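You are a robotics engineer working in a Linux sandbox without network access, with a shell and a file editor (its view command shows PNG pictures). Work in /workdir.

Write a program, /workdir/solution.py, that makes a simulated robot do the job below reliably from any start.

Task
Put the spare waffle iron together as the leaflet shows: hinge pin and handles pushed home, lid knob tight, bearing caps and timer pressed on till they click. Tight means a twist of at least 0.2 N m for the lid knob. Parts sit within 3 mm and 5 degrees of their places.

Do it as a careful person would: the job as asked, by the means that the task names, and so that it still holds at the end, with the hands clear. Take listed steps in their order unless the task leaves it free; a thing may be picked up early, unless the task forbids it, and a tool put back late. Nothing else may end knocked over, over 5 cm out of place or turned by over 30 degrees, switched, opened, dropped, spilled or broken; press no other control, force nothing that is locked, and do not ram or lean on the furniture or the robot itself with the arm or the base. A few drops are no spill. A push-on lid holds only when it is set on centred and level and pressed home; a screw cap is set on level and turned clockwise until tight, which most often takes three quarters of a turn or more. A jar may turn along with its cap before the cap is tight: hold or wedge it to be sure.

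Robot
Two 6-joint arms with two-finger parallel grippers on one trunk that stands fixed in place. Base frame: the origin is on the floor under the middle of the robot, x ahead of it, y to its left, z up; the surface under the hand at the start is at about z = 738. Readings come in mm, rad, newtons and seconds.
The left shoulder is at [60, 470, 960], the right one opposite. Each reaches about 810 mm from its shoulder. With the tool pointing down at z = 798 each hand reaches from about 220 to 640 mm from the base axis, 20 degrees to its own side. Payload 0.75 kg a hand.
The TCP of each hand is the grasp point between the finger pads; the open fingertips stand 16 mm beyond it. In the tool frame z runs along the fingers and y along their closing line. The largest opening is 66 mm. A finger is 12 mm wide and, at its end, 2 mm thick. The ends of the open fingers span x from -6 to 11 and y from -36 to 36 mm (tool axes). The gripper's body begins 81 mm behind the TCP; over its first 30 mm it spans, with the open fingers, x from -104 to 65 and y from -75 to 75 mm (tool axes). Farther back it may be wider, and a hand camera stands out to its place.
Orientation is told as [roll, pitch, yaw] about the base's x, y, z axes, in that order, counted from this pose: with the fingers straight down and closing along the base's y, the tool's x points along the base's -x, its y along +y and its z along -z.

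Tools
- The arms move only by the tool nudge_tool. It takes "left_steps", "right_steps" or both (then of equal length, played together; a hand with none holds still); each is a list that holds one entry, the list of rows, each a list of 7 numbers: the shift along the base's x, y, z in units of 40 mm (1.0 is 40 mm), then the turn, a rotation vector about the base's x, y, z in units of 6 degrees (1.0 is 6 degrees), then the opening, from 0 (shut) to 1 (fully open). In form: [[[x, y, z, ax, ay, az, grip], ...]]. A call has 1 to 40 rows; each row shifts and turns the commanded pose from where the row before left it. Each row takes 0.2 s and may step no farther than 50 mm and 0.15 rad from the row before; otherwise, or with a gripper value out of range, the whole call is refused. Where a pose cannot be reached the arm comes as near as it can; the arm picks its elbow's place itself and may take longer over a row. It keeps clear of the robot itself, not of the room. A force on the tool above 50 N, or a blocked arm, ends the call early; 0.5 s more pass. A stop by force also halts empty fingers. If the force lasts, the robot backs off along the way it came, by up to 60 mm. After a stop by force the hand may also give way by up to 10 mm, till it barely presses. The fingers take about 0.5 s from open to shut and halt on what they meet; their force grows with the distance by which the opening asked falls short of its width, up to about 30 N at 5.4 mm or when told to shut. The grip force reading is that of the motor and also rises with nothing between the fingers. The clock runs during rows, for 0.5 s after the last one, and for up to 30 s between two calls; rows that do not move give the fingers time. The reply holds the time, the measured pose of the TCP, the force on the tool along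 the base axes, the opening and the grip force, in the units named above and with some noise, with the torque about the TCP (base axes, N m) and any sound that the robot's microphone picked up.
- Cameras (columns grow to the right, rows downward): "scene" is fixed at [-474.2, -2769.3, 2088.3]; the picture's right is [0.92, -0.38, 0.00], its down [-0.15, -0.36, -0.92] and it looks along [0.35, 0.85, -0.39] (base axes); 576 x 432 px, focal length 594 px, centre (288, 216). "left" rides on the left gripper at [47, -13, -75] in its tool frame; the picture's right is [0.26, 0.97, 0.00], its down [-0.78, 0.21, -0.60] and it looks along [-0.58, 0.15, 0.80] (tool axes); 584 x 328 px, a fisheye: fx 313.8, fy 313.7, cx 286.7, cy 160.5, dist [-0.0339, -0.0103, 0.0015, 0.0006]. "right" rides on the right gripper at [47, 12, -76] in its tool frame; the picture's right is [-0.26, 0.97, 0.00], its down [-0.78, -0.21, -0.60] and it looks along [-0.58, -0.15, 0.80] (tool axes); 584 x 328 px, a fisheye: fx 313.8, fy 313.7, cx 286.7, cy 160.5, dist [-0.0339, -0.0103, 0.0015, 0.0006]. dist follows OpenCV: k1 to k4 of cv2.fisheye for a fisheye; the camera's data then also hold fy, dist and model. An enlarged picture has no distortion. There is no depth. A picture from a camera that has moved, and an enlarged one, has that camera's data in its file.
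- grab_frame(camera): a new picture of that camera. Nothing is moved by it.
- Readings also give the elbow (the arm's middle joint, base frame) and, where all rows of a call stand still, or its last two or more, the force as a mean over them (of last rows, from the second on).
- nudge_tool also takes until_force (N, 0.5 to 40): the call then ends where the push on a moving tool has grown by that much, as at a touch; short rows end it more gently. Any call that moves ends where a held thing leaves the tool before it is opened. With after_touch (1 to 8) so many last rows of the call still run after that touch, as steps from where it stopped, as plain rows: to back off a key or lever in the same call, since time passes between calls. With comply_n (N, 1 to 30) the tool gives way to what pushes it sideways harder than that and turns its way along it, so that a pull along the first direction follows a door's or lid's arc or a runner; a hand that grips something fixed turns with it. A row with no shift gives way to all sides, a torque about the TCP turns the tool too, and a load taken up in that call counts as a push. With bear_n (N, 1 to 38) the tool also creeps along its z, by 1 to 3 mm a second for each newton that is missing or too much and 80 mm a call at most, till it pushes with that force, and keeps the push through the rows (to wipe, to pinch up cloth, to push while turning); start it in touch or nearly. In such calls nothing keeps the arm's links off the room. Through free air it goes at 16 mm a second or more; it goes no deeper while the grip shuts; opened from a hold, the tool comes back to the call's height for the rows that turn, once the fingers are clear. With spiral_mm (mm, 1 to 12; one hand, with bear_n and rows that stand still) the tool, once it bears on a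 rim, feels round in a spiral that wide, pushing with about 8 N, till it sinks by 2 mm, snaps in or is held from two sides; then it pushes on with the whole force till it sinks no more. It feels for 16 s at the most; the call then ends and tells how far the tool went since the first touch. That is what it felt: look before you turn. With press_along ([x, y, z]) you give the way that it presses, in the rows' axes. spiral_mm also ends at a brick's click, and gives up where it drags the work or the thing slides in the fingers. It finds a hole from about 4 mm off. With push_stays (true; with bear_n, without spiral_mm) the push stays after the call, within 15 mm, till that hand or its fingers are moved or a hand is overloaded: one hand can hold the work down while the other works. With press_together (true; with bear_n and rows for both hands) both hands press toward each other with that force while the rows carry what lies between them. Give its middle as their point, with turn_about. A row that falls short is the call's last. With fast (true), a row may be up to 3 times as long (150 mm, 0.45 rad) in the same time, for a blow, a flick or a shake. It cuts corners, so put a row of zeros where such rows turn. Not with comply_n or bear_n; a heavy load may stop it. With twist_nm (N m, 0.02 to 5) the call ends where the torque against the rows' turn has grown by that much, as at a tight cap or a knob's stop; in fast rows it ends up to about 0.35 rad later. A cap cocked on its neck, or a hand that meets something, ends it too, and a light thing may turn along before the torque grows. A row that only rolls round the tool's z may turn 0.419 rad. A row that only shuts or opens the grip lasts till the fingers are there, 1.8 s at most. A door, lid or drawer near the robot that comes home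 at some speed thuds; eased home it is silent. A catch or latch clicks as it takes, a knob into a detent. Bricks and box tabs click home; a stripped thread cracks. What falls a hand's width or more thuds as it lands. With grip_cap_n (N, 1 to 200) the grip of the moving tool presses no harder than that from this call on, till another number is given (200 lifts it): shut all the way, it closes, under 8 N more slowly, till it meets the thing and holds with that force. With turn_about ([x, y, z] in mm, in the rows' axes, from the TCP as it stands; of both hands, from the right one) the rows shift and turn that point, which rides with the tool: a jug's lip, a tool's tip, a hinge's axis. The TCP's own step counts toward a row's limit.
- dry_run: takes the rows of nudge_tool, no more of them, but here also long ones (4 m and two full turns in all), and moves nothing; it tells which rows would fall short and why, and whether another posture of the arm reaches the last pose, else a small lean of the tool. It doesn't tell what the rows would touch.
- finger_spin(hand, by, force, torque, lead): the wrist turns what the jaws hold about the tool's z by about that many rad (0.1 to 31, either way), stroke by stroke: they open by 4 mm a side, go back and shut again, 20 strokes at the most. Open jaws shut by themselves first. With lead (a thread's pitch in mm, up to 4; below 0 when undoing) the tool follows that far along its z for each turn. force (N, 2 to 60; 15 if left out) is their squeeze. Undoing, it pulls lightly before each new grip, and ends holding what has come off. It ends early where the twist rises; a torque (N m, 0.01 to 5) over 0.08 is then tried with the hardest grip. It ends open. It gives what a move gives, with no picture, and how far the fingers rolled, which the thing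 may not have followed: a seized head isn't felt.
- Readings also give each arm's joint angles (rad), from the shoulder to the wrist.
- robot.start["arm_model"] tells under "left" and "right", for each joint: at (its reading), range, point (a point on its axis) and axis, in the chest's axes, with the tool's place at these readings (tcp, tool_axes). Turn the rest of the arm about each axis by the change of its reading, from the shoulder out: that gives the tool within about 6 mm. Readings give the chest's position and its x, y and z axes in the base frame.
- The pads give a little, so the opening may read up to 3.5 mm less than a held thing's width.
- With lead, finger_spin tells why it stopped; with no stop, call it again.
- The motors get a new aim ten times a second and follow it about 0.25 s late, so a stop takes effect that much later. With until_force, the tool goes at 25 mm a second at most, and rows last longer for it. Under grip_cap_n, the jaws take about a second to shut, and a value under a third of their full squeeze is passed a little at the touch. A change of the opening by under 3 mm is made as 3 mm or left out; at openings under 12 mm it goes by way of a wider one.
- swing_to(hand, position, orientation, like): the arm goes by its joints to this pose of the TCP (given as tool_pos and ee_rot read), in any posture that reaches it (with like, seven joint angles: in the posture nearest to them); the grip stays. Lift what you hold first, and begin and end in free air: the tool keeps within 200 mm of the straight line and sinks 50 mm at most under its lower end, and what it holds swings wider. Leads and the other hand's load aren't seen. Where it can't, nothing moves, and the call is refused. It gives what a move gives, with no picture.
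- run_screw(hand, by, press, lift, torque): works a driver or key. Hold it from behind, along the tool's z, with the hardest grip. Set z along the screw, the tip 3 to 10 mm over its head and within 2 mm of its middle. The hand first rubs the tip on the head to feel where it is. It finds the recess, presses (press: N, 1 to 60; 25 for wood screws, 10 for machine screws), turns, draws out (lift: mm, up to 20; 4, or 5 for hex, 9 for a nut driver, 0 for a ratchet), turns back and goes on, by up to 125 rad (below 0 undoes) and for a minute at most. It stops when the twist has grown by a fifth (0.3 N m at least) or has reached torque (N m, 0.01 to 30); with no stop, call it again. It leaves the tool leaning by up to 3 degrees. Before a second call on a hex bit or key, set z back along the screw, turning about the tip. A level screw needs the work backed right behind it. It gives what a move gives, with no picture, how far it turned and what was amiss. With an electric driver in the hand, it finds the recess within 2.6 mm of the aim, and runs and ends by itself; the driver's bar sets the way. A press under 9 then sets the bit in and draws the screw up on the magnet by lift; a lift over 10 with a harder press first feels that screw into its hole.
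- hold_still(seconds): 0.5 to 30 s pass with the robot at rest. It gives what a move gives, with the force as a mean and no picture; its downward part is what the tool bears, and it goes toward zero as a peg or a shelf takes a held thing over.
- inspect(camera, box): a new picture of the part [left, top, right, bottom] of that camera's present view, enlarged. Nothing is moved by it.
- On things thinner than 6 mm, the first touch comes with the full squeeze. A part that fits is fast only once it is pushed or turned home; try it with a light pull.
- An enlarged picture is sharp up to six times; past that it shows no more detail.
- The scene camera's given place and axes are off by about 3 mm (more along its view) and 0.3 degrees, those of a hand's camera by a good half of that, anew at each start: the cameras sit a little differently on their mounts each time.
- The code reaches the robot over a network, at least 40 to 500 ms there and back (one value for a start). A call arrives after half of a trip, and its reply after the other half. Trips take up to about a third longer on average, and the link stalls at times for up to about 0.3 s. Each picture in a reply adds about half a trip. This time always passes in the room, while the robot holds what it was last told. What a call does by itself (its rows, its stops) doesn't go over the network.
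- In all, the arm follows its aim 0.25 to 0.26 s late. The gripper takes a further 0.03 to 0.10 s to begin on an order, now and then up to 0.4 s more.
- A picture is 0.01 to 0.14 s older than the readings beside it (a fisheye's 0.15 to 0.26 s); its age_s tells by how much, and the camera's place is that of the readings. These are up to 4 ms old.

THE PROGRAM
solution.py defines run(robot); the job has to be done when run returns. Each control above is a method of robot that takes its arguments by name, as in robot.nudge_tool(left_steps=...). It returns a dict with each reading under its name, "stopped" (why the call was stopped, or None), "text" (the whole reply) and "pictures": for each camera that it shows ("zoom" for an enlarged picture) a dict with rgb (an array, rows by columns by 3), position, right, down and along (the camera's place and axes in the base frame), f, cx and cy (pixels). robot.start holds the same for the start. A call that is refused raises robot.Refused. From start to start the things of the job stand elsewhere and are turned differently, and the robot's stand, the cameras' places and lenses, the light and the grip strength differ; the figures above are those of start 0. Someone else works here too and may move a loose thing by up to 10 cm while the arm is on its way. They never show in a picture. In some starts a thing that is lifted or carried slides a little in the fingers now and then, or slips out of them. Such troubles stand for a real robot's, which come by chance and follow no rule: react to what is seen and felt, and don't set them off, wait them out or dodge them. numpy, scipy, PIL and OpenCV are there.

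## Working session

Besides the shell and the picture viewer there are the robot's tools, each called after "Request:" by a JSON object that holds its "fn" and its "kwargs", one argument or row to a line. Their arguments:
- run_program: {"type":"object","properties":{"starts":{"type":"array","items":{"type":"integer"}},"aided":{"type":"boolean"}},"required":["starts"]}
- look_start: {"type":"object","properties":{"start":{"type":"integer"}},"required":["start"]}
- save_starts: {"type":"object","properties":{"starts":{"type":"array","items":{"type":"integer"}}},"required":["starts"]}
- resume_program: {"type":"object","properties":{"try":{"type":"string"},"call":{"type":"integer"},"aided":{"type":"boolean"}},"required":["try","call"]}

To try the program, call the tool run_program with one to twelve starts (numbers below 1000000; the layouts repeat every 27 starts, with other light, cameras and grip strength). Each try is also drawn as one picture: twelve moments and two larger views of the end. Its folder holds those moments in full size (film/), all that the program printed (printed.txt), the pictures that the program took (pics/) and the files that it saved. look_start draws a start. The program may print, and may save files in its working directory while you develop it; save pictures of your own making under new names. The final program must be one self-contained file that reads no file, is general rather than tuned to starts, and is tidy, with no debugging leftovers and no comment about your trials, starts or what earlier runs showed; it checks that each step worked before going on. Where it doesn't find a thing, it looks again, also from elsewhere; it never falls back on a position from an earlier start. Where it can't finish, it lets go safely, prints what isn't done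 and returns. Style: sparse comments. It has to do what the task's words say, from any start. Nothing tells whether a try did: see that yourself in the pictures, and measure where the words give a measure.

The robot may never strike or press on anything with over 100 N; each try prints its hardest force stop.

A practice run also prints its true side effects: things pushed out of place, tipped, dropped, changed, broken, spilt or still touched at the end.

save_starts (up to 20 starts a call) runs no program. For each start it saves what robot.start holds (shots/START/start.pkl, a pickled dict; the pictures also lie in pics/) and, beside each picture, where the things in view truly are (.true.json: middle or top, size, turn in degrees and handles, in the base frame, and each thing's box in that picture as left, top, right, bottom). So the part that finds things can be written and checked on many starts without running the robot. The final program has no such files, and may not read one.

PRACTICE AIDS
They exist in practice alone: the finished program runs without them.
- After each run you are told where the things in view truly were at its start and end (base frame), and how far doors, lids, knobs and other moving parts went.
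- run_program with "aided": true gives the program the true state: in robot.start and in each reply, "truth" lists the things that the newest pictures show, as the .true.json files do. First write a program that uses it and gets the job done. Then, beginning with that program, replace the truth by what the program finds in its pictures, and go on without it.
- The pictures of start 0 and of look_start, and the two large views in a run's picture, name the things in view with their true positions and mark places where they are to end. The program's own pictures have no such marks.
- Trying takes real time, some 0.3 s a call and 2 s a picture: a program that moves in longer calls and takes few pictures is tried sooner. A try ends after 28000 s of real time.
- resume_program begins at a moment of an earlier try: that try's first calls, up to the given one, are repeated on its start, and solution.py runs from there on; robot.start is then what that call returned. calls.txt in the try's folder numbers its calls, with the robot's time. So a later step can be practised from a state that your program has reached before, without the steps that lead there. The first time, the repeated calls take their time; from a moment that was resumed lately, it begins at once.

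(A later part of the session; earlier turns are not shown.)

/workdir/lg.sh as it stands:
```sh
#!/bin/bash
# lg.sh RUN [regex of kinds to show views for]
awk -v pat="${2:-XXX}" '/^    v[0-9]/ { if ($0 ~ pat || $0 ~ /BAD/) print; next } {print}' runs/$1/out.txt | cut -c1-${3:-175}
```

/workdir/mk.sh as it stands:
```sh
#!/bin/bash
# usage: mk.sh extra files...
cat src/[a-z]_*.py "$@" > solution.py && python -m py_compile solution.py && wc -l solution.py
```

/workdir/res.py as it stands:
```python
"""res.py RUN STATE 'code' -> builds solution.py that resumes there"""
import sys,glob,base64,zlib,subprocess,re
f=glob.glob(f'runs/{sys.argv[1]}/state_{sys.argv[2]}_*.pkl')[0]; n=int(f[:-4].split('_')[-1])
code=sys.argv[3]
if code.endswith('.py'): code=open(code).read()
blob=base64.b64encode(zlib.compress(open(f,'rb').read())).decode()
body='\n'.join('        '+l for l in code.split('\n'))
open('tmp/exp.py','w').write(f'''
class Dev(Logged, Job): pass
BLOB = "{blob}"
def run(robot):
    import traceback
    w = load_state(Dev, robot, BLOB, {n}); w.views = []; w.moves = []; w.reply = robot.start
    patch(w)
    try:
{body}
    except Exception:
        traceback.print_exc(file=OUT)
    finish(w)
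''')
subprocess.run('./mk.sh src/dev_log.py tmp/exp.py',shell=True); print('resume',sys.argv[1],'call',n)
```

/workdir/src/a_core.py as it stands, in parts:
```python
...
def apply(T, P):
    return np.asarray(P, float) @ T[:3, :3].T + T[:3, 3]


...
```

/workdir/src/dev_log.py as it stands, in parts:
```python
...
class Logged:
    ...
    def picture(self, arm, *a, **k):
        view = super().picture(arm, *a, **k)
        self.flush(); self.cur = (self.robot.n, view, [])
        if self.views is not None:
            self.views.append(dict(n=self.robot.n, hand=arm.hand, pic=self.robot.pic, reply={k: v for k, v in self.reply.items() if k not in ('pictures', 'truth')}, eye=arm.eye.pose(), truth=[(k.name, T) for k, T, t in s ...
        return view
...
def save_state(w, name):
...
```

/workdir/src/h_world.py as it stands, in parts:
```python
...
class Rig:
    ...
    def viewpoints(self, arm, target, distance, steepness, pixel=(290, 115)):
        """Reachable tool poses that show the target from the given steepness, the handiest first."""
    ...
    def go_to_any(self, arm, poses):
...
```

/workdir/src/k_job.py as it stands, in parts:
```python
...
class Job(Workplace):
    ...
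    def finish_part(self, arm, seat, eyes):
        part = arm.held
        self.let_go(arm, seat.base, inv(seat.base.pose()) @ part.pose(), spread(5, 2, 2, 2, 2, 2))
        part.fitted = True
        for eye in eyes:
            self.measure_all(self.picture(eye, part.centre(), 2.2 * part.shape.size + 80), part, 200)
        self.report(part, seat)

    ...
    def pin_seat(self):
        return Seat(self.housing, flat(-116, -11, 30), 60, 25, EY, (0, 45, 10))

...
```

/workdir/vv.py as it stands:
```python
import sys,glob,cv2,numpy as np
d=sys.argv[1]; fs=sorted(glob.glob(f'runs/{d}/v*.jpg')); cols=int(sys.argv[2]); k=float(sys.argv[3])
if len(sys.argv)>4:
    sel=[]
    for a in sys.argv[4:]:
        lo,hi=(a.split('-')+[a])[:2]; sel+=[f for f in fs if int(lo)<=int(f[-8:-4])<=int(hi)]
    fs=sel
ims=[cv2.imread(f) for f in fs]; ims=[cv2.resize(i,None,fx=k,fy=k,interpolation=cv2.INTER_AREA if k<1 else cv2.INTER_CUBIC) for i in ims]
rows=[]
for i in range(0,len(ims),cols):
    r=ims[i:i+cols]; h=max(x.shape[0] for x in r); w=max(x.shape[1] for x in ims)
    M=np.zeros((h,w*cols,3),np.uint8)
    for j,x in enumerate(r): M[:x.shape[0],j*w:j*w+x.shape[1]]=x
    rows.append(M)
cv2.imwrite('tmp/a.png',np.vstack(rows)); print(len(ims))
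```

```bash
cd /workdir; ./lg.sh 026_start24 "hinge" 190; cat tmp/tune2.txt
```

```text
    v643 r hinge pin     ok  m0.77 n133 s 0.2 d(-0.0 -0.1 -0.1 | -0.3 -0.0 0.0) err [-1.03  0.67 -1.09] -0.6
    v644 l hinge pin     ok  m0.61 n170 s 4.8 d(0.2 -0.0 -0.1 | 0.5 -0.1 -0.0) err [-1.16  0.69 -1.13] -0.6
   REPORT c644 lid vs seat (-0.5 -2.3 0.1 | -0.2 -0.1 -0.9) truth [408.0, -185.0, 908.0] z[885.0, 931.0] yaw -85.0
   REPORT c644 hinge pin vs seat (-2.5 -63.4 0.6 | 0.3 0.4 0.4) truth [319.0, -13.0, 895.0] z[884.0, 906.0] yaw -83.0
      adv c649 r F0.0 left 6.3 off (-6.2 -1.4 -0.8 | 0.0 0.0 0.0) w18.8 f[ -6. -12.  -0.] dq[ 0.   1.7 -1.7 -0.1  1.   0. ]
      adv c650 r F0.0 left 3.9 off (-3.9 -0.4 -0.0 | -0.1 -0.1 0.1) w18.8 f[ -6. -14.  -2.] dq[-0.   1.6 -1.5  0.1  1.   0. ]
      adv c651 r F0.0 left 1.6 off (-1.7 0.1 -0.3 | -0.1 -0.0 0.1) w18.8 f[ -6. -13.  -2.] dq[-0.   1.5 -1.4 -0.   1.   0.1]
      adv c652 r F0.0 left 1.1 off (-1.1 0.4 -0.5 | -0.1 -0.0 0.1) w18.8 f[ -6. -14.  -1.] dq[-0.1  1.5 -1.5 -0.   1.  -0. ]
      adv c653 r F0.7 left -0.1 off (0.1 0.2 -0.2 | -0.1 -0.0 0.2) w18.8 f[-3. -7. -1.] dq[-0.3  1.3 -1.3 -0.1  0.9  0.3]
    v654 r hinge pin     ok  m0.78 n122 s 0.2 d(-0.0 0.1 0.3 | 0.2 -0.3 0.0) err [-0.38  1.42 -0.56] 0.3
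    v655 l hinge pin     ok  m0.56 n155 s 7.8 d(-0.3 -0.2 0.2 | 0.1 0.2 0.3) err [-0.54  1.33 -0.49] 0.5
   REPORT c655 hinge pin vs seat (-0.2 -54.9 0.1 | 0.4 -0.2 0.5) truth [327.0, -15.0, 894.0] z[883.0, 905.0] yaw -84.0
   REPORT c655 lid vs seat (-0.5 -2.2 0.1 | -0.2 -0.1 -0.8) truth [408.0, -185.0, 908.0] z[885.0, 931.0] yaw -85.0
## saved p55 655
      adv c656 r F0.0 left 7.5 off (-7.6 -0.0 0.0 | -0.0 -0.0 0.1) w18.8 f[ -6. -14.   0.] dq[-0.1  1.5 -1.3 -0.   0.8 -0.1]
      adv c657 r F0.0 left 6.2 off (-6.2 0.2 0.1 | -0.0 -0.0 0.1) w18.8 f[ -6. -13.  -1.] dq[-0.2  1.5 -1.2 -0.   0.8 -0.1]
      adv c658 r F0.0 left 3.9 off (-4.0 0.5 0.2 | -0.0 -0.0 0.1) w18.8 f[ -6. -13.  -1.] dq[-0.1  1.4 -1.  -0.   0.5 -0. ]
      adv c659 r F0.0 left 2.6 off (-2.6 0.3 0.0 | -0.0 -0.0 0.1) w18.8 f[ -7. -13.  -1.] dq[-0.2  1.5 -1.  -0.   0.5 -0.1]
      adv c660 r F0.0 left -2.6 off (2.4 2.0 0.1 | 0.5 -0.1 -0.1) w18.8 f[1. 3. 4.] dq[ 0.2  1.3 -0.8 -0.2  0.9  0. ]
    v661 r hinge pin     ok  m0.76 n111 s 0.2 d(0.1 -0.0 -0.1 | 0.1 -0.1 -0.3) err [-1.13  0.99 -1.4 ] -0.4
    v662 l hinge pin     ok  m0.59 n138 s10.8 d(-0.3 0.2 0.2 | 0.2 0.2 0.6) err [-1.01  1.   -1.12] -0.0
   REPORT c662 hinge pin vs seat (-1.7 -43.3 0.4 | 0.5 0.6 -0.0) truth [339.0, -12.0, 894.0] z[884.0, 905.0] yaw -84.0
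   REPORT c662 lid vs seat (-0.5 -2.2 0.1 | -0.1 -0.1 -0.8) truth [408.0, -185.0, 908.0] z[885.0, 931.0] yaw -85.0
## saved p46 662
      adv c663 r F0.0 left 10.8 off (-10.9 0.2 0.3 | 0.2 -0.1 -0.0) w18.8 f[ -8. -15.  -1.] dq[-0.1  1.5 -1.2 -0.1  1.  -0.1]
      adv c664 r F0.0 left 9.5 off (-9.6 0.1 0.3 | 0.2 -0.1 0.2) w18.8 f[ -7. -11.   0.] dq[-0.2  1.6 -1.4 -0.1  1.1 -0. ]
      adv c665 r F0.0 left 8.6 off (-8.6 0.1 0.3 | 0.2 -0.1 0.3) w18.8 f[ -7. -12.   1.] dq[-0.2  1.7 -1.4 -0.1  1.1  0.1]
      adv c666 r F0.7 left 6.4 off (-6.4 -0.3 0.3 | 0.2 -0.0 0.6) w18.8 f[ -6. -10.  -1.] dq[-0.3  1.6 -1.3 -0.3  1.   0.5]
      adv c667 r F0.7 left 4.4 off (-4.4 -0.1 0.4 | 0.3 -0.1 0.4) w18.8 f[ -8. -12.  -2.] dq[-0.4  1.7 -1.5 -0.4  1.2  0.6]
      adv c668 r F0.7 left 1.6 off (-1.7 0.3 0.2 | 0.3 -0.1 0.3) w18.8 f[ -8. -13.  -0.] dq[-0.3  1.6 -1.3 -0.5  1.1  0.6]
      adv c669 r F0.7 left -0.6 off (0.5 0.3 0.6 | 0.3 -0.1 0.2) w18.8 f[ -8. -14.  -0.] dq[-0.2  1.6 -1.3 -0.5  1.1  0.5]
    v670 r hinge pin     ok  m0.73 n 92 s 0.4 d(0.2 -0.1 0.1 | 0.1 -0.3 -0.3) err [-1.16  1.13 -0.75] -0.0
    v671 l hinge pin     ok  m0.61 n120 s11.4 d(-0.4 -0.2 -0.2 | -0.0 0.6 0.7) err [-1.29  1.42 -0.97] 0.3
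   REPORT c671 hinge pin vs seat (-0.7 -29.6 0.5 | 0.3 0.4 0.4) truth [353.0, -12.0, 894.0] z[884.0, 905.0] yaw -84.0
   REPORT c671 lid vs seat (-0.4 -2.1 0.1 | -0.1 -0.0 -0.8) truth [408.0, -185.0, 908.0] z[885.0, 931.0] yaw -85.0
## saved p30 671
      adv c672 r F0.0 left 12.9 off (-12.9 -0.3 0.2 | -0.0 0.1 0.0) w18.8 f[ -8. -14.  -0.] dq[-0.1  1.5 -1.2 -0.2  0.8 -0. ]
      adv c673 r F0.0 left 10.0 off (-10.1 -0.2 0.2 | -0.0 0.0 0.1) w18.8 f[ -8. -14.  -2.] dq[-0.   1.4 -0.9 -0.2  0.4  0.1]
      adv c674 r F0.0 left 7.1 off (-7.1 0.3 0.2 | -0.0 -0.0 0.1) w18.8 f[ -9. -15.   0.] dq[-0.   1.3 -0.8 -0.2  0.3  0.1]
      adv c675 r F0.0 left 6.0 off (-6.0 0.2 0.4 | 0.0 -0.0 0.2) w18.8 f[ -7. -11.   2.] dq[-0.2  1.5 -0.9 -0.1  0.5 -0. ]
      adv c676 r F0.0 left 6.0 off (-6.0 0.1 0.4 | 0.0 -0.0 0.3) w18.8 f[ -8. -12.   1.] dq[-0.3  1.7 -1.1 -0.1  0.5 -0. ]
      adv c677 r F0.7 left 4.5 off (-4.5 0.2 0.5 | 0.1 -0.0 0.5) w18.8 f[-6. -7.  2.] dq[-0.4  1.6 -0.9 -0.3  0.5  0.4]
      adv c678 r F0.7 left 2.0 off (-2.1 0.3 0.3 | 0.1 -0.0 0.3) w18.8 f[ -8. -12.   0.] dq[-0.3  1.5 -1.  -0.4  0.7  0.6]
      adv c679 r F0.7 left 1.2 off (-1.3 0.2 0.5 | 0.2 0.0 0.2) w18.8 f[ -6. -10.   1.] dq[-0.4  1.7 -1.4 -0.5  0.9  0.3]
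      adv c680 r F1.7 left -1.9 off (1.9 0.5 0.3 | 0.4 -0.1 0.2) w18.8 f[-3. -2.  1.] dq[-0.5  1.5 -1.1 -0.7  1.   0.6]
    v681 r hinge pin     ok  m0.73 n 74 s 5.2 d(-0.3 -0.9 -0.3 | -2.8 -0.0 0.0) err [-0.27  2.06 -1.8 ] 0.1
    v682 l hinge pin     ok  m0.62 n 96 s16.8 d(0.5 0.3 0.5 | 1.3 0.4 -1.2) err [-1.12  1.86 -1.85] -0.2
   REPORT c682 hinge pin vs seat (-0.4 -13.4 -0.4 | -2.0 0.6 -0.2) truth [369.0, -11.0, 895.0] z[884.0, 905.0] yaw -84.0
   REPORT c682 lid vs seat (-0.4 -2.1 0.1 | -0.1 -0.0 -0.8) truth [408.0, -186.0, 908.0] z[885.0, 931.0] yaw -85.0
## saved p15 682
      adv c683 r F0.0 left 5.4 off (-5.5 0.1 -0.3 | 0.2 0.5 -0.3) w18.8 f[ 5. 10.  5.] dq[ 0.2  1.  -0.6 -0.9  0.5  0.2]
      adv c684 r F0.0 left 5.3 off (-5.4 0.3 -0.2 | 0.3 0.4 -0.2) w18.8 f[-10. -16.  -1.] dq[-0.1  1.7 -1.6 -0.8  0.7 -0.3]
      adv c685 r F0.7 left 5.2 off (-5.3 0.4 -0.2 | 0.3 0.4 -0.2) w18.8 f[ -9. -14.  -1.] dq[-0.4  1.7 -1.5 -0.9  0.8 -0.3]
      adv c686 r F1.7 left 4.6 off (-4.7 0.5 -0.5 | 0.3 0.3 -0.2) w18.8 f[ 3. 10.  3.] dq[-0.7  1.1 -0.8 -0.9  0.6 -0.2]
      adv c687 r F3.1 left 4.5 off (-4.6 0.4 -0.6 | 0.3 0.3 -0.2) w18.8 f[-2.  6. -2.] dq[-1.2  0.5 -0.7 -1.1  0.8 -0.3]
      adv c688 r F4.9 left 4.3 off (-4.3 -0.1 -0.5 | 0.0 0.2 0.1) w18.8 f[-1.  7. -4.] dq[-1.9 -0.2 -0.7 -1.2  0.4  0. ]
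      adv c689 r F5.0 left 4.2 off (-4.1 -1.0 -0.2 | -0.1 0.3 0.3) w18.8 f[-7. -4. -8.] dq[-1.9 -0.1 -0.8 -1.3  0.2  0.4]
    v690 r hinge pin     ok  m0.72 n 73 s 2.2 d(-0.2 -1.1 0.8 | -0.8 0.0 -0.0) err [-1.47  1.36 -0.58] 0.3
    v691 l hinge pin     ok  m0.59 n 90 s13.4 d(-0.6 0.6 -0.1 | 1.2 0.5 1.0) err [-1.26  1.9  -0.94] 0.7
   REPORT c691 hinge pin vs seat (-0.2 -10.5 -0.6 | -0.6 0.2 0.8) truth [372.0, -11.0, 895.0] z[883.0, 906.0] yaw -84.0
   REPORT c691 lid vs seat (-0.3 -2.0 0.1 | -0.1 -0.0 -0.8) truth [408.0, -186.0, 908.0] z[883.0, 932.0] yaw -85.0
## saved p6 691
/workdir/tune.py:49: RuntimeWarning: invalid value encountered in scalar divide
  print('=====',k.name,len(D[k]),'views; trust %.2f'%(tr.sum()/cnt.sum()))
===== bearing cap 84 views; trust 0.79
   line x [ -0.  -24.5  30. ] move [ 0.   1.4 -2.8] sd [0.1 0.2] n720 trust 0.78
   line x [ -0.  -24.5  36. ] move [-0.   0.1  0.6] sd [0.1 0.2] n1087 trust 0.80
   line y [15.5 -0.  30. ] move [-0.4  0.  -1.4] sd [0.1 0.2] n964 trust 0.79
   line x [ 0.  24.5 30. ] move [ 0.   0.6 -0.2] sd [0.3 0.8] n64 trust 0.82
   line y [-15.5   0.   30. ] move [ 0.6 -0.  -1.8] sd [0.2 0.2] n577 trust 0.80
   line z [-15.5  24.5  33. ] move [0.6 0.  0. ] sd [0.2 0.3] n38 trust 0.85
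   line z [-15.5 -12.5  15.5] move [-0.  -1.1  0. ] sd [0.2 0.1] n248 trust 0.68
   line z [-12.5 -12.5  15.5] move [-0.1 -1.3 -0. ] sd [0.5 0.2] n83 trust 0.53
   line z [ 15.5 -12.5  15.5] move [-0.1 -1.1 -0. ] sd [0.2 0.2] n331 trust 0.76
   line z [ 12.5 -12.5  15.5] move [ 0.1 -1.1  0. ] sd [0.8 0.2] n56 trust 0.83
   line y [-15.5  18.5   0. ] move [-0.1  0.   0.5] sd [0.2 0.3] n132 trust 0.72
   line z [-15.5  12.5  15.5] move [-0.   0.7  0. ] sd [0.2 0.2] n214 trust 0.74
   line z [-12.5  12.5  15.5] move [-0.4  0.5  0. ] sd [0.5 0.3] n106 trust 0.65
   line z [15.5 12.5 15.5] move [0.  0.6 0. ] sd [0.2 0.2] n165 trust 0.76
   line z [12.5 12.5 15.5] move [-0.3  1.1  0. ] sd [0.3 0.2] n143 trust 0.61
===== handle 83 views; trust 0.84
   line y [-37.  -0.   0.] move [ 0.5 -0.   0.1] sd [0.2 0.2] n199 trust 0.89
   line z [31. 12. 10.] move [-0.7 -0.1  0. ] sd [0.2 0.3] n116 trust 0.88
   line x [-3. 12.  0.] move [ 0.  -0.5 -0.1] sd [0.8 0.2] n99 trust 0.83
   line y [31.  0. 20.] move [-1.   0.   0.2] sd [0.2 0.2] n929 trust 0.81
   line z [ 31. -12.  10.] move [3.5 0.  0. ] sd [0.1 0.3] n402 trust 0.76
   line x [ 34. -12.   0.] move [-0.   0.2  0.7] sd [0.2 0.4] n170 trust 0.87
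   line x [ 34. -12.  20.] move [ 0.  -0.4 -1.6] sd [0.1 0.3] n251 trust 0.85
   line z [ 31. -12.  10.] move [ 4.2  0.1 -0. ] sd [0.3 0.1] n374 trust 0.82
   line y [37. -0.  0.] move [0.6 0.  0.2] sd [0.2 0.6] n409 trust 0.84
   line z [ 37. -12.  10.] move [-1.  -0.3  0. ] sd [0.1 0.2] n429 trust 0.87
   line x [34. 12.  0.] move [-0.  -0.5  0. ] sd [0.2 0.8] n36 trust 0.84
   line x [34. 12. 20.] move [ 0.   0.3 -0.9] sd [0.2 0.3] n195 trust 0.80
   line y [31.  0. 20.] move [-1.3  0.   0.5] sd [0.2 0.2] n931 trust 0.81
   line y [-35.4  -0.    3.9] move [0.2 0.  0.9] sd [0.4 0.7] n41 trust 0.84
===== bearing block 39 views; trust 0.79
   line x [-0.  19.  38.5] move [0.  0.1 0.6] sd [0.2 0.3] n231 trust 0.86
   line x [-0.  17.5 40. ] move [ 0.   1.5 -0.7] sd [0.2 0.2] n312 trust 0.85
   line y [12.  0. 28.] move [-0.5  0.  -0.4] sd [0.2 0.1] n376 trust 0.87
   line x [-0.  11.4 28. ] move [ 0.   0.3 -0.6] sd [0.2 0.2] n372 trust 0.57
   line x [ -0.  -17.5  40. ] move [ 0.  -1.2  0.4] sd [0.2 0.2] n304 trust 0.64
   line x [  0.  -10.5   0. ] move [ 0.  -0.3  0.4] sd [0.3 0.3] n32 trust 0.84
   line z [ -6.5 -10.5   6. ] move [-0.5 -0.5  0. ] sd [0.4 0.3] n25 trust 0.82
===== hinge pin 8 views; trust 0.76
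   line x [ -0. -45.   0.] move [ 0.  -0.6 -0.4] sd [0.4 0.7] n65 trust 0.87
   line x [ -0. -45.  20.] move [-0.   0.3  0.5] sd [0.4 0.5] n44 trust 0.68
   line z [-10. -45.  10.] move [-0.5  0.   0. ] sd [0.3 0.8] n36 trust 0.54
   line y [ 10. -30.  20.] move [ 0.6  0.  -0.6] sd [0.4 0.5] n25 trust 0.45
   line x [  0. -15.  20.] move [ 0.   0.9 -0.9] sd [0.4 0.4] n84 trust 0.85
   line y [-10. -30.  20.] move [1.3 0.  0.2] sd [0.3 0.4] n69 trust 0.77
   line z [-10. -15.  10.] move [0.2 0.5 0. ] sd [0.4 0.6] n33 trust 0.74
   line y [ 3.8 15.  13.8] move [-0.5 -0.   0.3] sd [0.2 0.3] n187 trust 0.87
   line y [-3.8 15.   6.2] move [-0.2  0.   0.5] sd [0.2 0.3] n185 trust 0.65
   ring x [ 0.  45.  13.8] move [ 0.  -0.7 -0. ] sd [0.3 0.5] n55 trust 0.76
===== lid knob 4 views; trust 0.77
   ring y [15.   0.  18.6] move [-0.2 -0.   0.5] sd [0.1 0.5] n169 trust 0.76
   ring y [13.3  0.  21. ] move [0.4 0.  0.3] sd [0.3 0.4] n157 trust 0.78
===== timer 0 views; trust nan
===== eared grid 70 views; trust 0.82
   ring y [87.  0.  0.] move [0.2 0.  0.4] sd [0.1 0.1] n1216 trust 0.83
   line x [   0. -115.   25.] move [ 0.  -0.8  0.2] sd [0.2 0.3] n208 trust 0.87
   line z [ -14.  -115.    19.1] move [ 0.3 -0.6  0. ] sd [0.3 0.2] n55 trust 0.85
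   line y [ 14. 101.  25.] move [-0.4 -0.   0.1] sd [0.3 0.3] n86 trust 0.80
   line y [-14. 101.  25.] move [-0.3  0.   0.4] sd [0.3 0.3] n81 trust 0.87
   line y [-39.9   0.   18. ] move [-0.3 -0.   0.8] sd [0.2 0.2] n89 trust 0.60
   line y [-39.9  23.   18. ] move [-0.2 -0.   0.7] sd [0.2 0.3] n82 trust 0.61
   line y [-52.1  46.   18. ] move [-0.2  0.   0.4] sd [0.2 0.3] n64 trust 0.84
   line y [-16.9  23.   18. ] move [-0.1 -0.   0.5] sd [0.2 0.3] n81 trust 0.65
   line x [-0.  75.2 18. ] move [0.  0.3 0.3] sd [0.6 0.4] n30 trust 0.86
   line y [-6.2 69.  18. ] move [-0.3  0.   0.3] sd [0.3 0.4] n34 trust 0.89
   line y [16.9 46.  18. ] move [-0.3  0.   0.5] sd [0.2 0.3] n81 trust 0.73
===== bossed grid 43 views; trust 0.79
   ring y [87.  0. 14.] move [-0.4 -0.   1.2] sd [0.1 0.2] n3594 trust 0.82
   ring y [87.   0.   5.3] move [-0.  -0.   0.8] sd [0.1 0.2] n1080 trust 0.76
   line z [-11.   11.   25.4] move [ 0.8 -0.3  0. ] sd [0.2 0.8] n40 trust 0.62
   ring y [11.   0.  36.7] move [-0.1 -0.   0.6] sd [0.1 0.2] n457 trust 0.77
   ring y [11.  0. 14.] move [-0.2 -0.   2. ] sd [0.1 0.2] n351 trust 0.65
   line z [ 3.8 -3.8 46.8] move [0.5 0.2 0. ] sd [0.2 0.6] n104 trust 0.70
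   line z [-3.8 -3.8 46.8] move [-0.7  0.   0. ] sd [0.3 0.5] n85 trust 0.75
   ring y [ 3.8  0.  57. ] move [-0.6 -0.   0.6] sd [0.  0.2] n451 trust 0.83
   ring y [ 3.8  0.  36.7] move [0.1 0.  1.2] sd [0.1 0.2] n216 trust 0.83
```

```bash
cd /workdir; rm -f tmp/a.png; python vv.py 026_start24 2 1.3 681 682 690 691
```

```text
4
```

View /workdir/tmp/a.png

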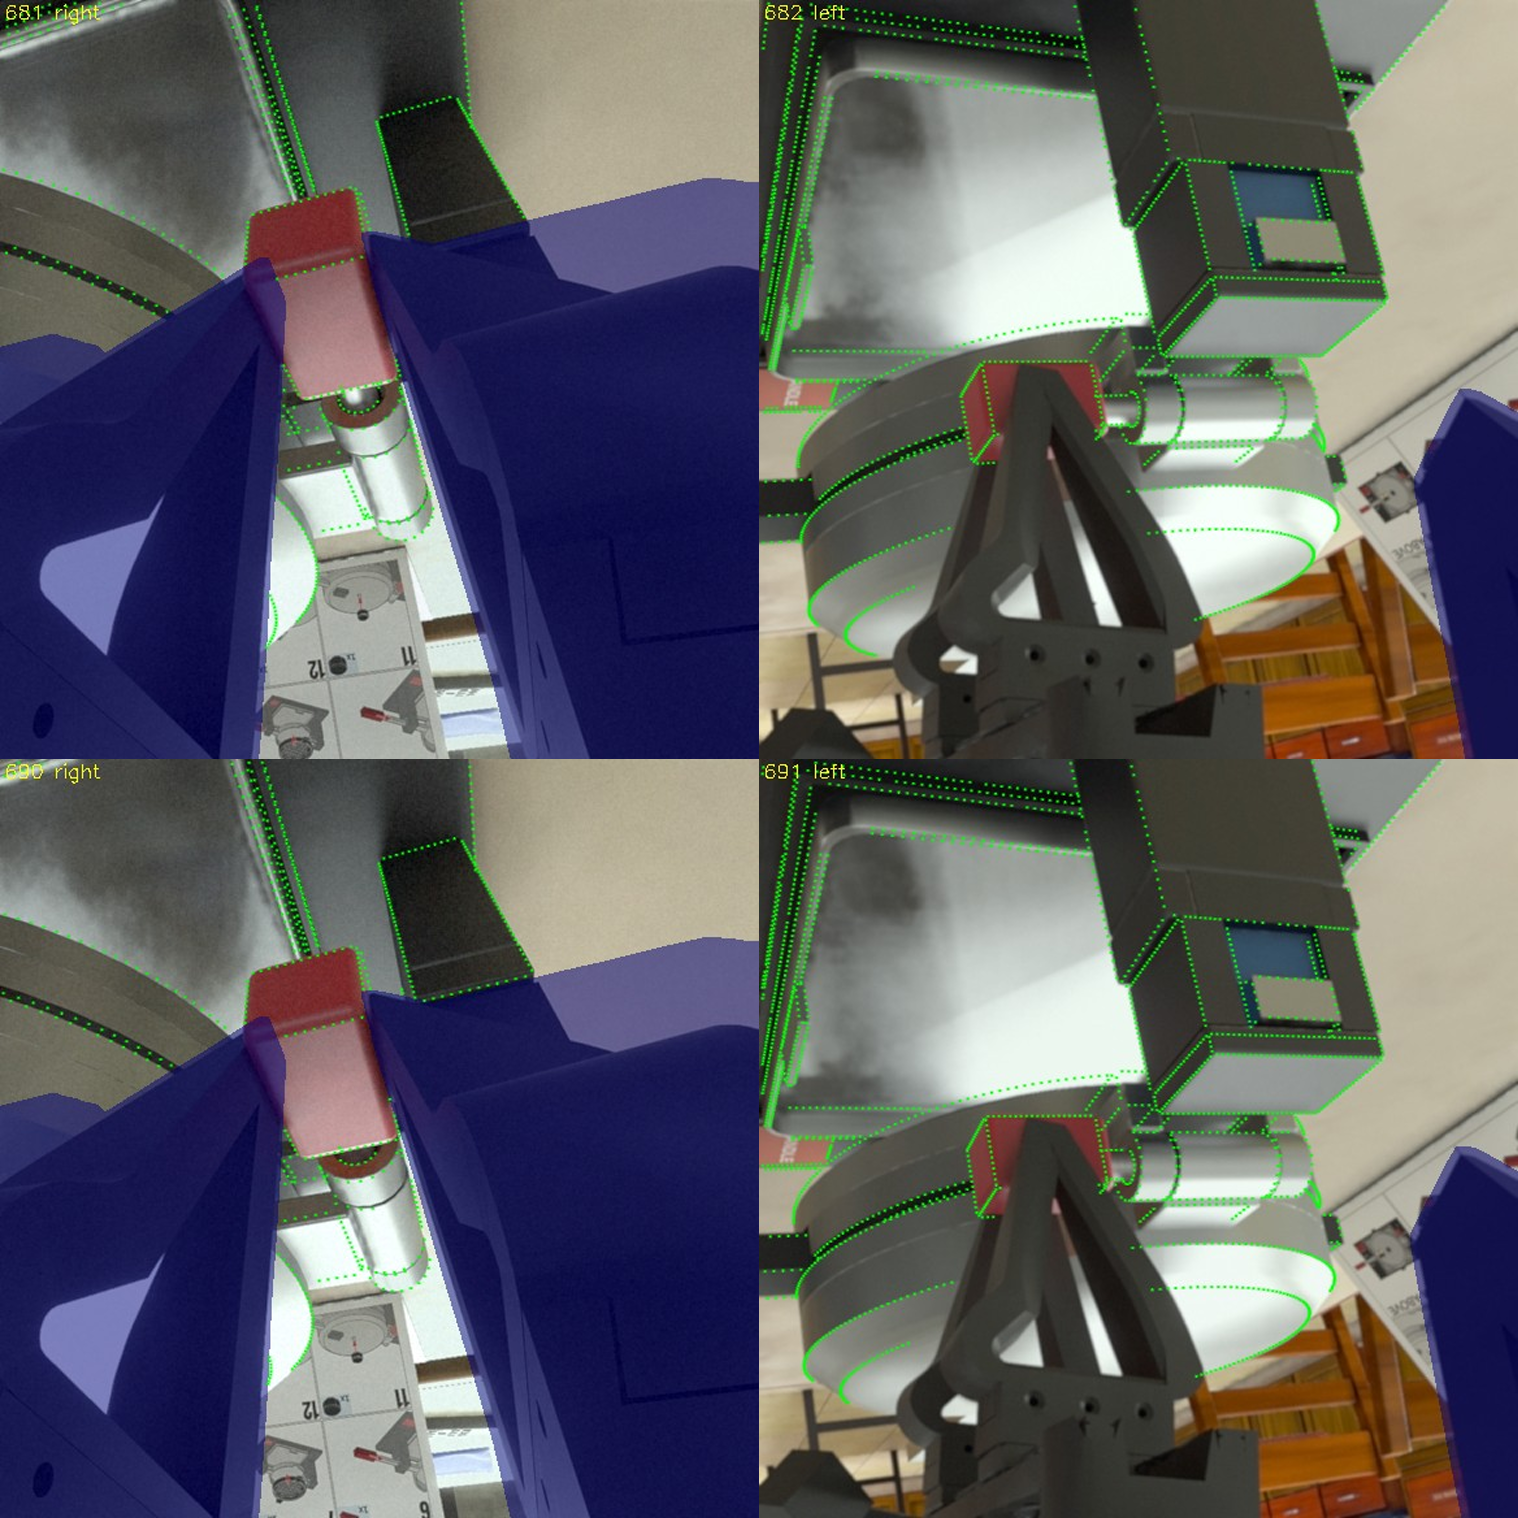

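```bash
cd /workdir; ls tmp | head -80; ls runs; ls start0/pics; cat shots/24/pics/*scene*.true.json | head -c 2500
```

```text
a.png
b.png
bundle.pkl
c0.py
cams12.pkl
cams3.pkl
cams7.pkl
e.py
exp.py
f2.py
fit0.pkl
fit1.pkl
fit10.pkl
fit100.pkl
fit101.pkl
fit11.pkl
fit12.pkl
fit13.pkl
fit14.pkl
fit15.pkl
fit16.pkl
fit17.pkl
fit18.pkl
fit19.pkl
fit2.pkl
fit20.pkl
fit21.pkl
fit22.pkl
fit23.pkl
fit24.pkl
fit25.pkl
fit26.pkl
fit3.pkl
fit36.pkl
fit39.pkl
fit4.pkl
fit42.pkl
fit43.pkl
fit45.pkl
fit46.pkl
fit47.pkl
fit48.pkl
fit5.pkl
fit50.pkl
fit52.pkl
fit53.pkl
fit55.pkl
fit56.pkl
fit57.pkl
fit58.pkl
fit59.pkl
fit6.pkl
fit60.pkl
fit61.pkl
fit62.pkl
fit63.pkl
fit65.pkl
fit66.pkl
fit67.pkl
fit68.pkl
fit69.pkl
fit7.pkl
fit70.pkl
fit71.pkl
fit72.pkl
fit73.pkl
fit75.pkl
fit76.pkl
fit77.pkl
fit78.pkl
fit79.pkl
fit8.pkl
fit80.pkl
fit81.pkl
fit82.pkl
fit83.pkl
fit85.pkl
fit86.pkl
fit87.pkl
fit88.pkl
003_start0
004_start0
005_start1
006_start7
007_start1
007_start11
007_start3
007_start4
007_start8
008_start12
008_start3
008_start7
009_start12
010_start3
010_start7
011_start12
012_start16
012_start2
013_start16
014_start24
015_start24
016_start24
017_start24
018_start24
019_start24
020_start24
021_start24
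022_start24
023_start24
024_start24
025_start24
026_start24
tmp
000_left.json
000_left.png
000_right.json
000_right.png
000_scene.json
000_scene.png
{"time_s": 0.0, "things": [{"name": "waffle iron frame", "centre": [633.0, -211.0, 801.0], "size": [340.0, 210.0, 104.0], "yaw": -84.0, "tilt": 0, "foot_top_z": [749.0, 853.0], "box": [299, 154, 405, 203]}, {"name": "drip pan", "centre": [691.0, -685.0, 765.0], "size": [200.0, 180.0, 32.0], "yaw": -79.0, "tilt": 0, "foot_top_z": [749.0, 781.0], "box": [439, 147, 515, 189]}, {"name": "bearing block", "centre": [437.0, -111.0, 769.0], "size": [24.0, 38.0, 40.0], "yaw": -101.0, "tilt": 0, "foot_top_z": [749.0, 789.0], "box": [321, 209, 331, 225]}, {"name": "bearing block", "centre": [483.0, -187.0, 769.0], "size": [24.0, 38.0, 40.0], "yaw": -83.0, "tilt": 0, "foot_top_z": [749.0, 789.0], "box": [343, 199, 354, 213]}, {"name": "iron housing", "centre": [367.0, 201.0, 774.0], "size": [418.0, 190.0, 49.0], "yaw": -83.0, "tilt": 0, "foot_top_z": [749.0, 798.0], "box": [152, 211, 293, 267]}, {"name": "eared waffle grid", "centre": [614.0, 105.0, 762.0], "size": [174.0, 230.0, 25.0], "yaw": -84.0, "tilt": 0, "foot_top_z": [749.0, 774.0], "box": [236, 164, 286, 204]}, {"name": "bossed waffle grid", "centre": [598.0, 346.0, 778.0], "size": [174.0, 174.0, 57.0], "yaw": -77.0, "tilt": 0, "foot_top_z": [749.0, 807.0], "box": [168, 165, 218, 202]}, {"name": "iron lid", "centre": [440.0, -622.0, 772.0], "size": [375.0, 190.0, 46.0], "yaw": -85.0, "tilt": 0, "foot_top_z": [749.0, 795.0], "box": [427, 197, 547, 249]}, {"name": "hinge pin", "centre": [359.0, -319.0, 759.0], "size": [20.0, 90.0, 20.0], "yaw": -109.0, "tilt": 0, "foot_top_z": [749.0, 769.0], "box": [390, 229, 399, 255]}, {"name": "iron handle", "centre": [478.0, -350.0, 759.0],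 "size": [74.0, 24.0, 20.0], "yaw": -101.0, "tilt": 0, "foot_top_z": [749.0, 769.0], "box": [385, 204, 410, 217]}, {"name": "iron handle", "centre": [589.0, -448.0, 759.0], "size": [74.0, 24.0, 20.0], "yaw": -9.0, "tilt": 0, "foot_top_z": [749.0, 769.0], "box": [413, 177, 424, 196]}, {"name": "bearing cap", "centre": [454.0, -45.0, 767.0], "size": [31.0, 49.0, 36.0], "yaw": -74.0, "tilt": 0, "foot_top_z": [749.0, 785.0], "box": [298, 204, 312, 224]}, {"name": "bearing cap", "centre": [315.0, -118.0, 767.0], "size": [31.0, 49.0, 36.0], "yaw": -178.0, "tilt": 0, "foot_top_z": [749.0, 785.0], "box": [321, 244, 340, 259]}, {"name": "lid knob", "centre": [429.0, -172.0, 760.0], "size": [30.0, 30.0, 21.0], "yaw": 180.0, "tilt": 0, "foot_top_z": [749.0, 770.0], "box": [340, 217, 350, 227]}, {"name": "clip-on timer", "centre": [705.0, -468.0, 75
```

View /workdir/runs/026_start24/film.png

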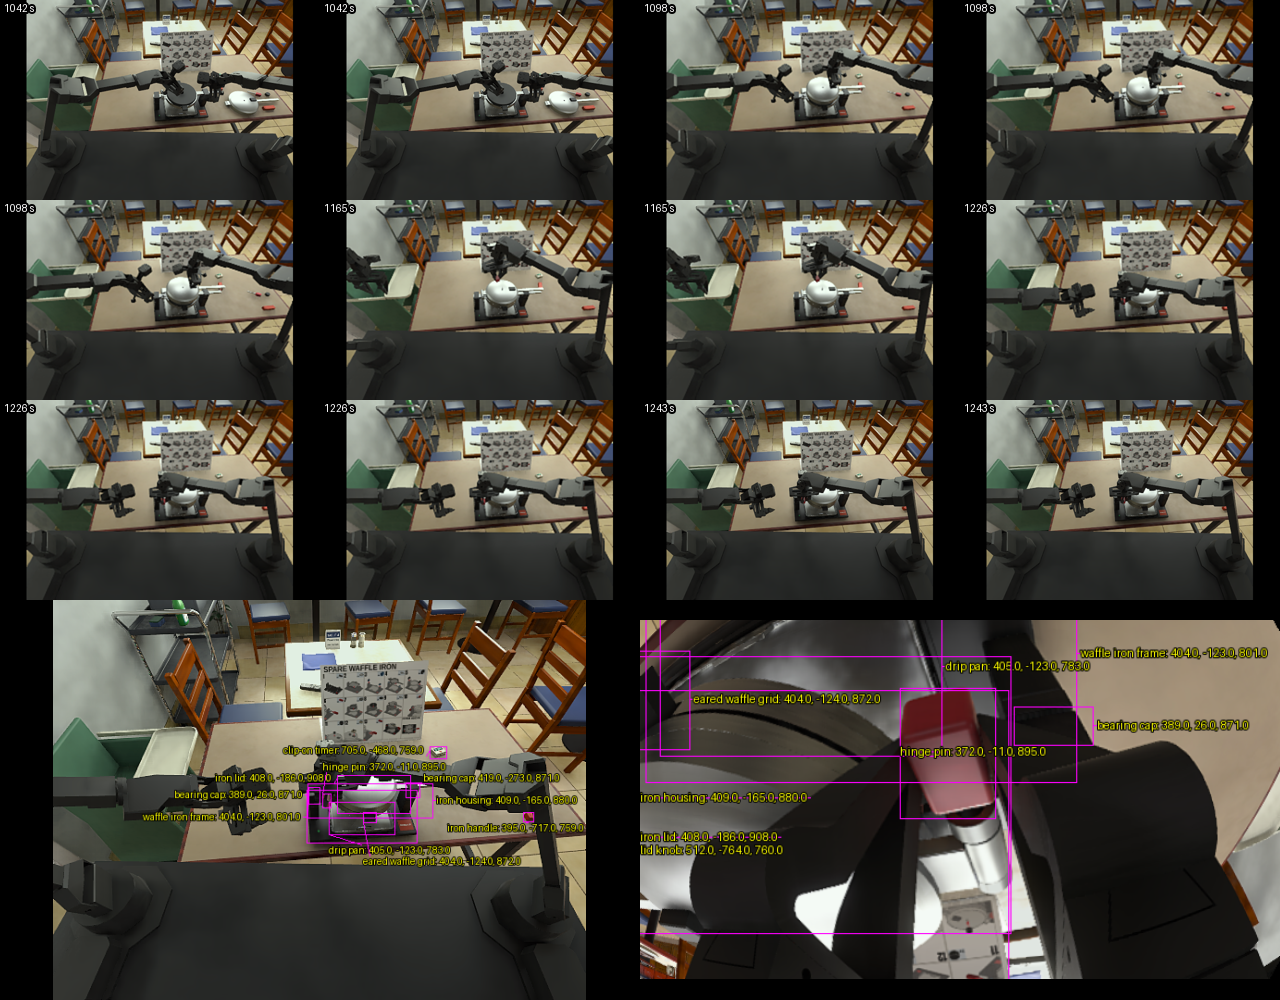

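```bash
cd /workdir; ls runs/003_start0 runs/003_start0/pics runs/004_start0/pics pics | head -120; ls tmp | grep -v fit
```

```text
pics:

runs/003_start0:
calls.txt
film.png
printed.txt
solution.py
a.png
b.png
bundle.pkl
c0.py
cams12.pkl
cams3.pkl
cams7.pkl
e.py
exp.py
f2.py
out.txt
t.py
te.py
tune2.txt
v.pyls: cannot access 'runs/003_start0/pics': No such file or directory
ls: cannot access 'runs/004_start0/pics': No such file or directory
```

```bash
cd /workdir; cat > tmp/e.py <<'E'
seat = w.pin_seat(); arm = w.right; pin = arm.held
eyes=[w.right,w.left]
w.finish_part(arm, seat, eyes)
save_state(w, 'pr')
spot = apply(w.axes, (0, 215, 110))
w.go_to_any(arm, w.viewpoints(arm, spot, 380, (22, 30), (290, 115)))
w.picture(arm)
for x in (-150, -50, 50, 150):
    for z in (50, 130):
        w.picture(arm, apply(w.axes, (x, 215 + (z-110)*0.3, z)), 130)
E
python res.py 026_start24 p6 tmp/e.py
```

```text
2356 solution.py
resume 026_start24 call 691
```

Request:
{"fn": "resume_program", "kwargs": {
  "try": "026_start24",
  "call": 691,
  "aided": true
}}

```text
start 24: the program ran to its end; ended at 1255 s after 15 calls; force stops 0; side effects: none; picture: runs/027_start24/film.png
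truly, at the start (base frame, mm): waffle iron frame middle [633.0, -211.0, 801.0], turned -84.0 degrees; drip pan middle [691.0, -685.0, 765.0], turned -79.0 degrees; bearing block middle [437.0, -111.0, 769.0], turned -101.0 degrees; bearing block middle [483.0, -187.0, 769.0], turned -83.0 degrees; iron housing middle [367.0, 201.0, 774.0], turned -83.0 degrees; eared waffle grid middle [614.0, 105.0, 762.0], turned -84.0 degrees; bossed waffle grid middle [598.0, 346.0, 778.0], turned -77.0 degrees; iron lid middle [440.0, -622.0, 772.0], turned -85.0 degrees; hinge pin middle [359.0, -319.0, 759.0], turned -109.0 degrees; iron handle middle [478.0, -350.0, 759.0], turned -101.0 degrees; iron handle middle [589.0, -448.0, 759.0], turned -9.0 degrees; bearing cap middle [454.0, -45.0, 767.0], turned -74.0 degrees; bearing cap middle [315.0, -118.0, 767.0], turned -178.0 degrees; lid knob middle [429.0, -172.0, 760.0], turned 180.0 degrees; clip-on timer middle [705.0, -468.0, 759.0], turned -68.0 degrees
truly, at the end (base frame, mm): waffle iron frame middle [404.0, -123.0, 801.0], turned -84.0 degrees; drip pan middle [405.0, -123.0, 783.0], turned 96.0 degrees; bearing block middle [389.0, 26.0, 861.0], turned -84.0 degrees; iron housing middle [409.0, -165.0, 880.0], turned -84.0 degrees; eared waffle grid middle [404.0, -124.0, 872.0], turned -84.0 degrees; bossed waffle grid middle [403.0, -124.0, 907.0], turned 157.0 degrees; iron lid middle [409.0, -186.0, 908.0], turned -85.0 degrees; hinge pin middle [373.0, -11.0, 895.0], turned -84.0 degrees; iron handle middle [395.0, -717.0, 759.0], turned 97.0 degrees; bearing cap middle [389.0, 26.0, 871.0], turned -85.0 degrees; bearing cap middle [419.0, -273.0, 871.0], turned -83.0 degrees; lid knob middle [512.0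, -764.0, 760.0], turned 97.0 degrees; clip-on timer middle [705.0, -468.0, 759.0], turned -68.0 degrees
```

```bash
cd /workdir; ./lg.sh 027_start24 "hinge" 190; ls runs/027_start24; rm -f tmp/a.png; python vv.py 027_start24 3 0.9 698 699 700 701 702 703 704 705 706
```

```text
    v696 r hinge pin     ok  m0.81 n125 s 4.0 d(1.5 -0.1 1.1 | -1.6 -2.9 -2.0) err [-1.96  0.57 -1.17] -1.1
    v697 l hinge pin     ok  m0.70 n129 s26.0 d(-0.3 0.9 -1.1 | 1.3 2.9 -1.0) err [-0.51  0.46 -2.35] -1.4
   REPORT c697 hinge pin vs seat (1.4 -8.9 -1.0 | -1.6 -1.6 -1.3) truth [373.0, -11.0, 895.0] z[884.0, 906.0] yaw -84.0
## saved pr 697
calls.txt
film
film.png
moves.pkl
out.txt
pics
printed.txt
solution.py
state_pr_697.pkl
v0696.jpg
v0697.jpg
v0698.jpg
v0699.jpg
v0700.jpg
v0701.jpg
v0702.jpg
v0703.jpg
v0704.jpg
v0705.jpg
v0706.jpg
views.pkl
9
```

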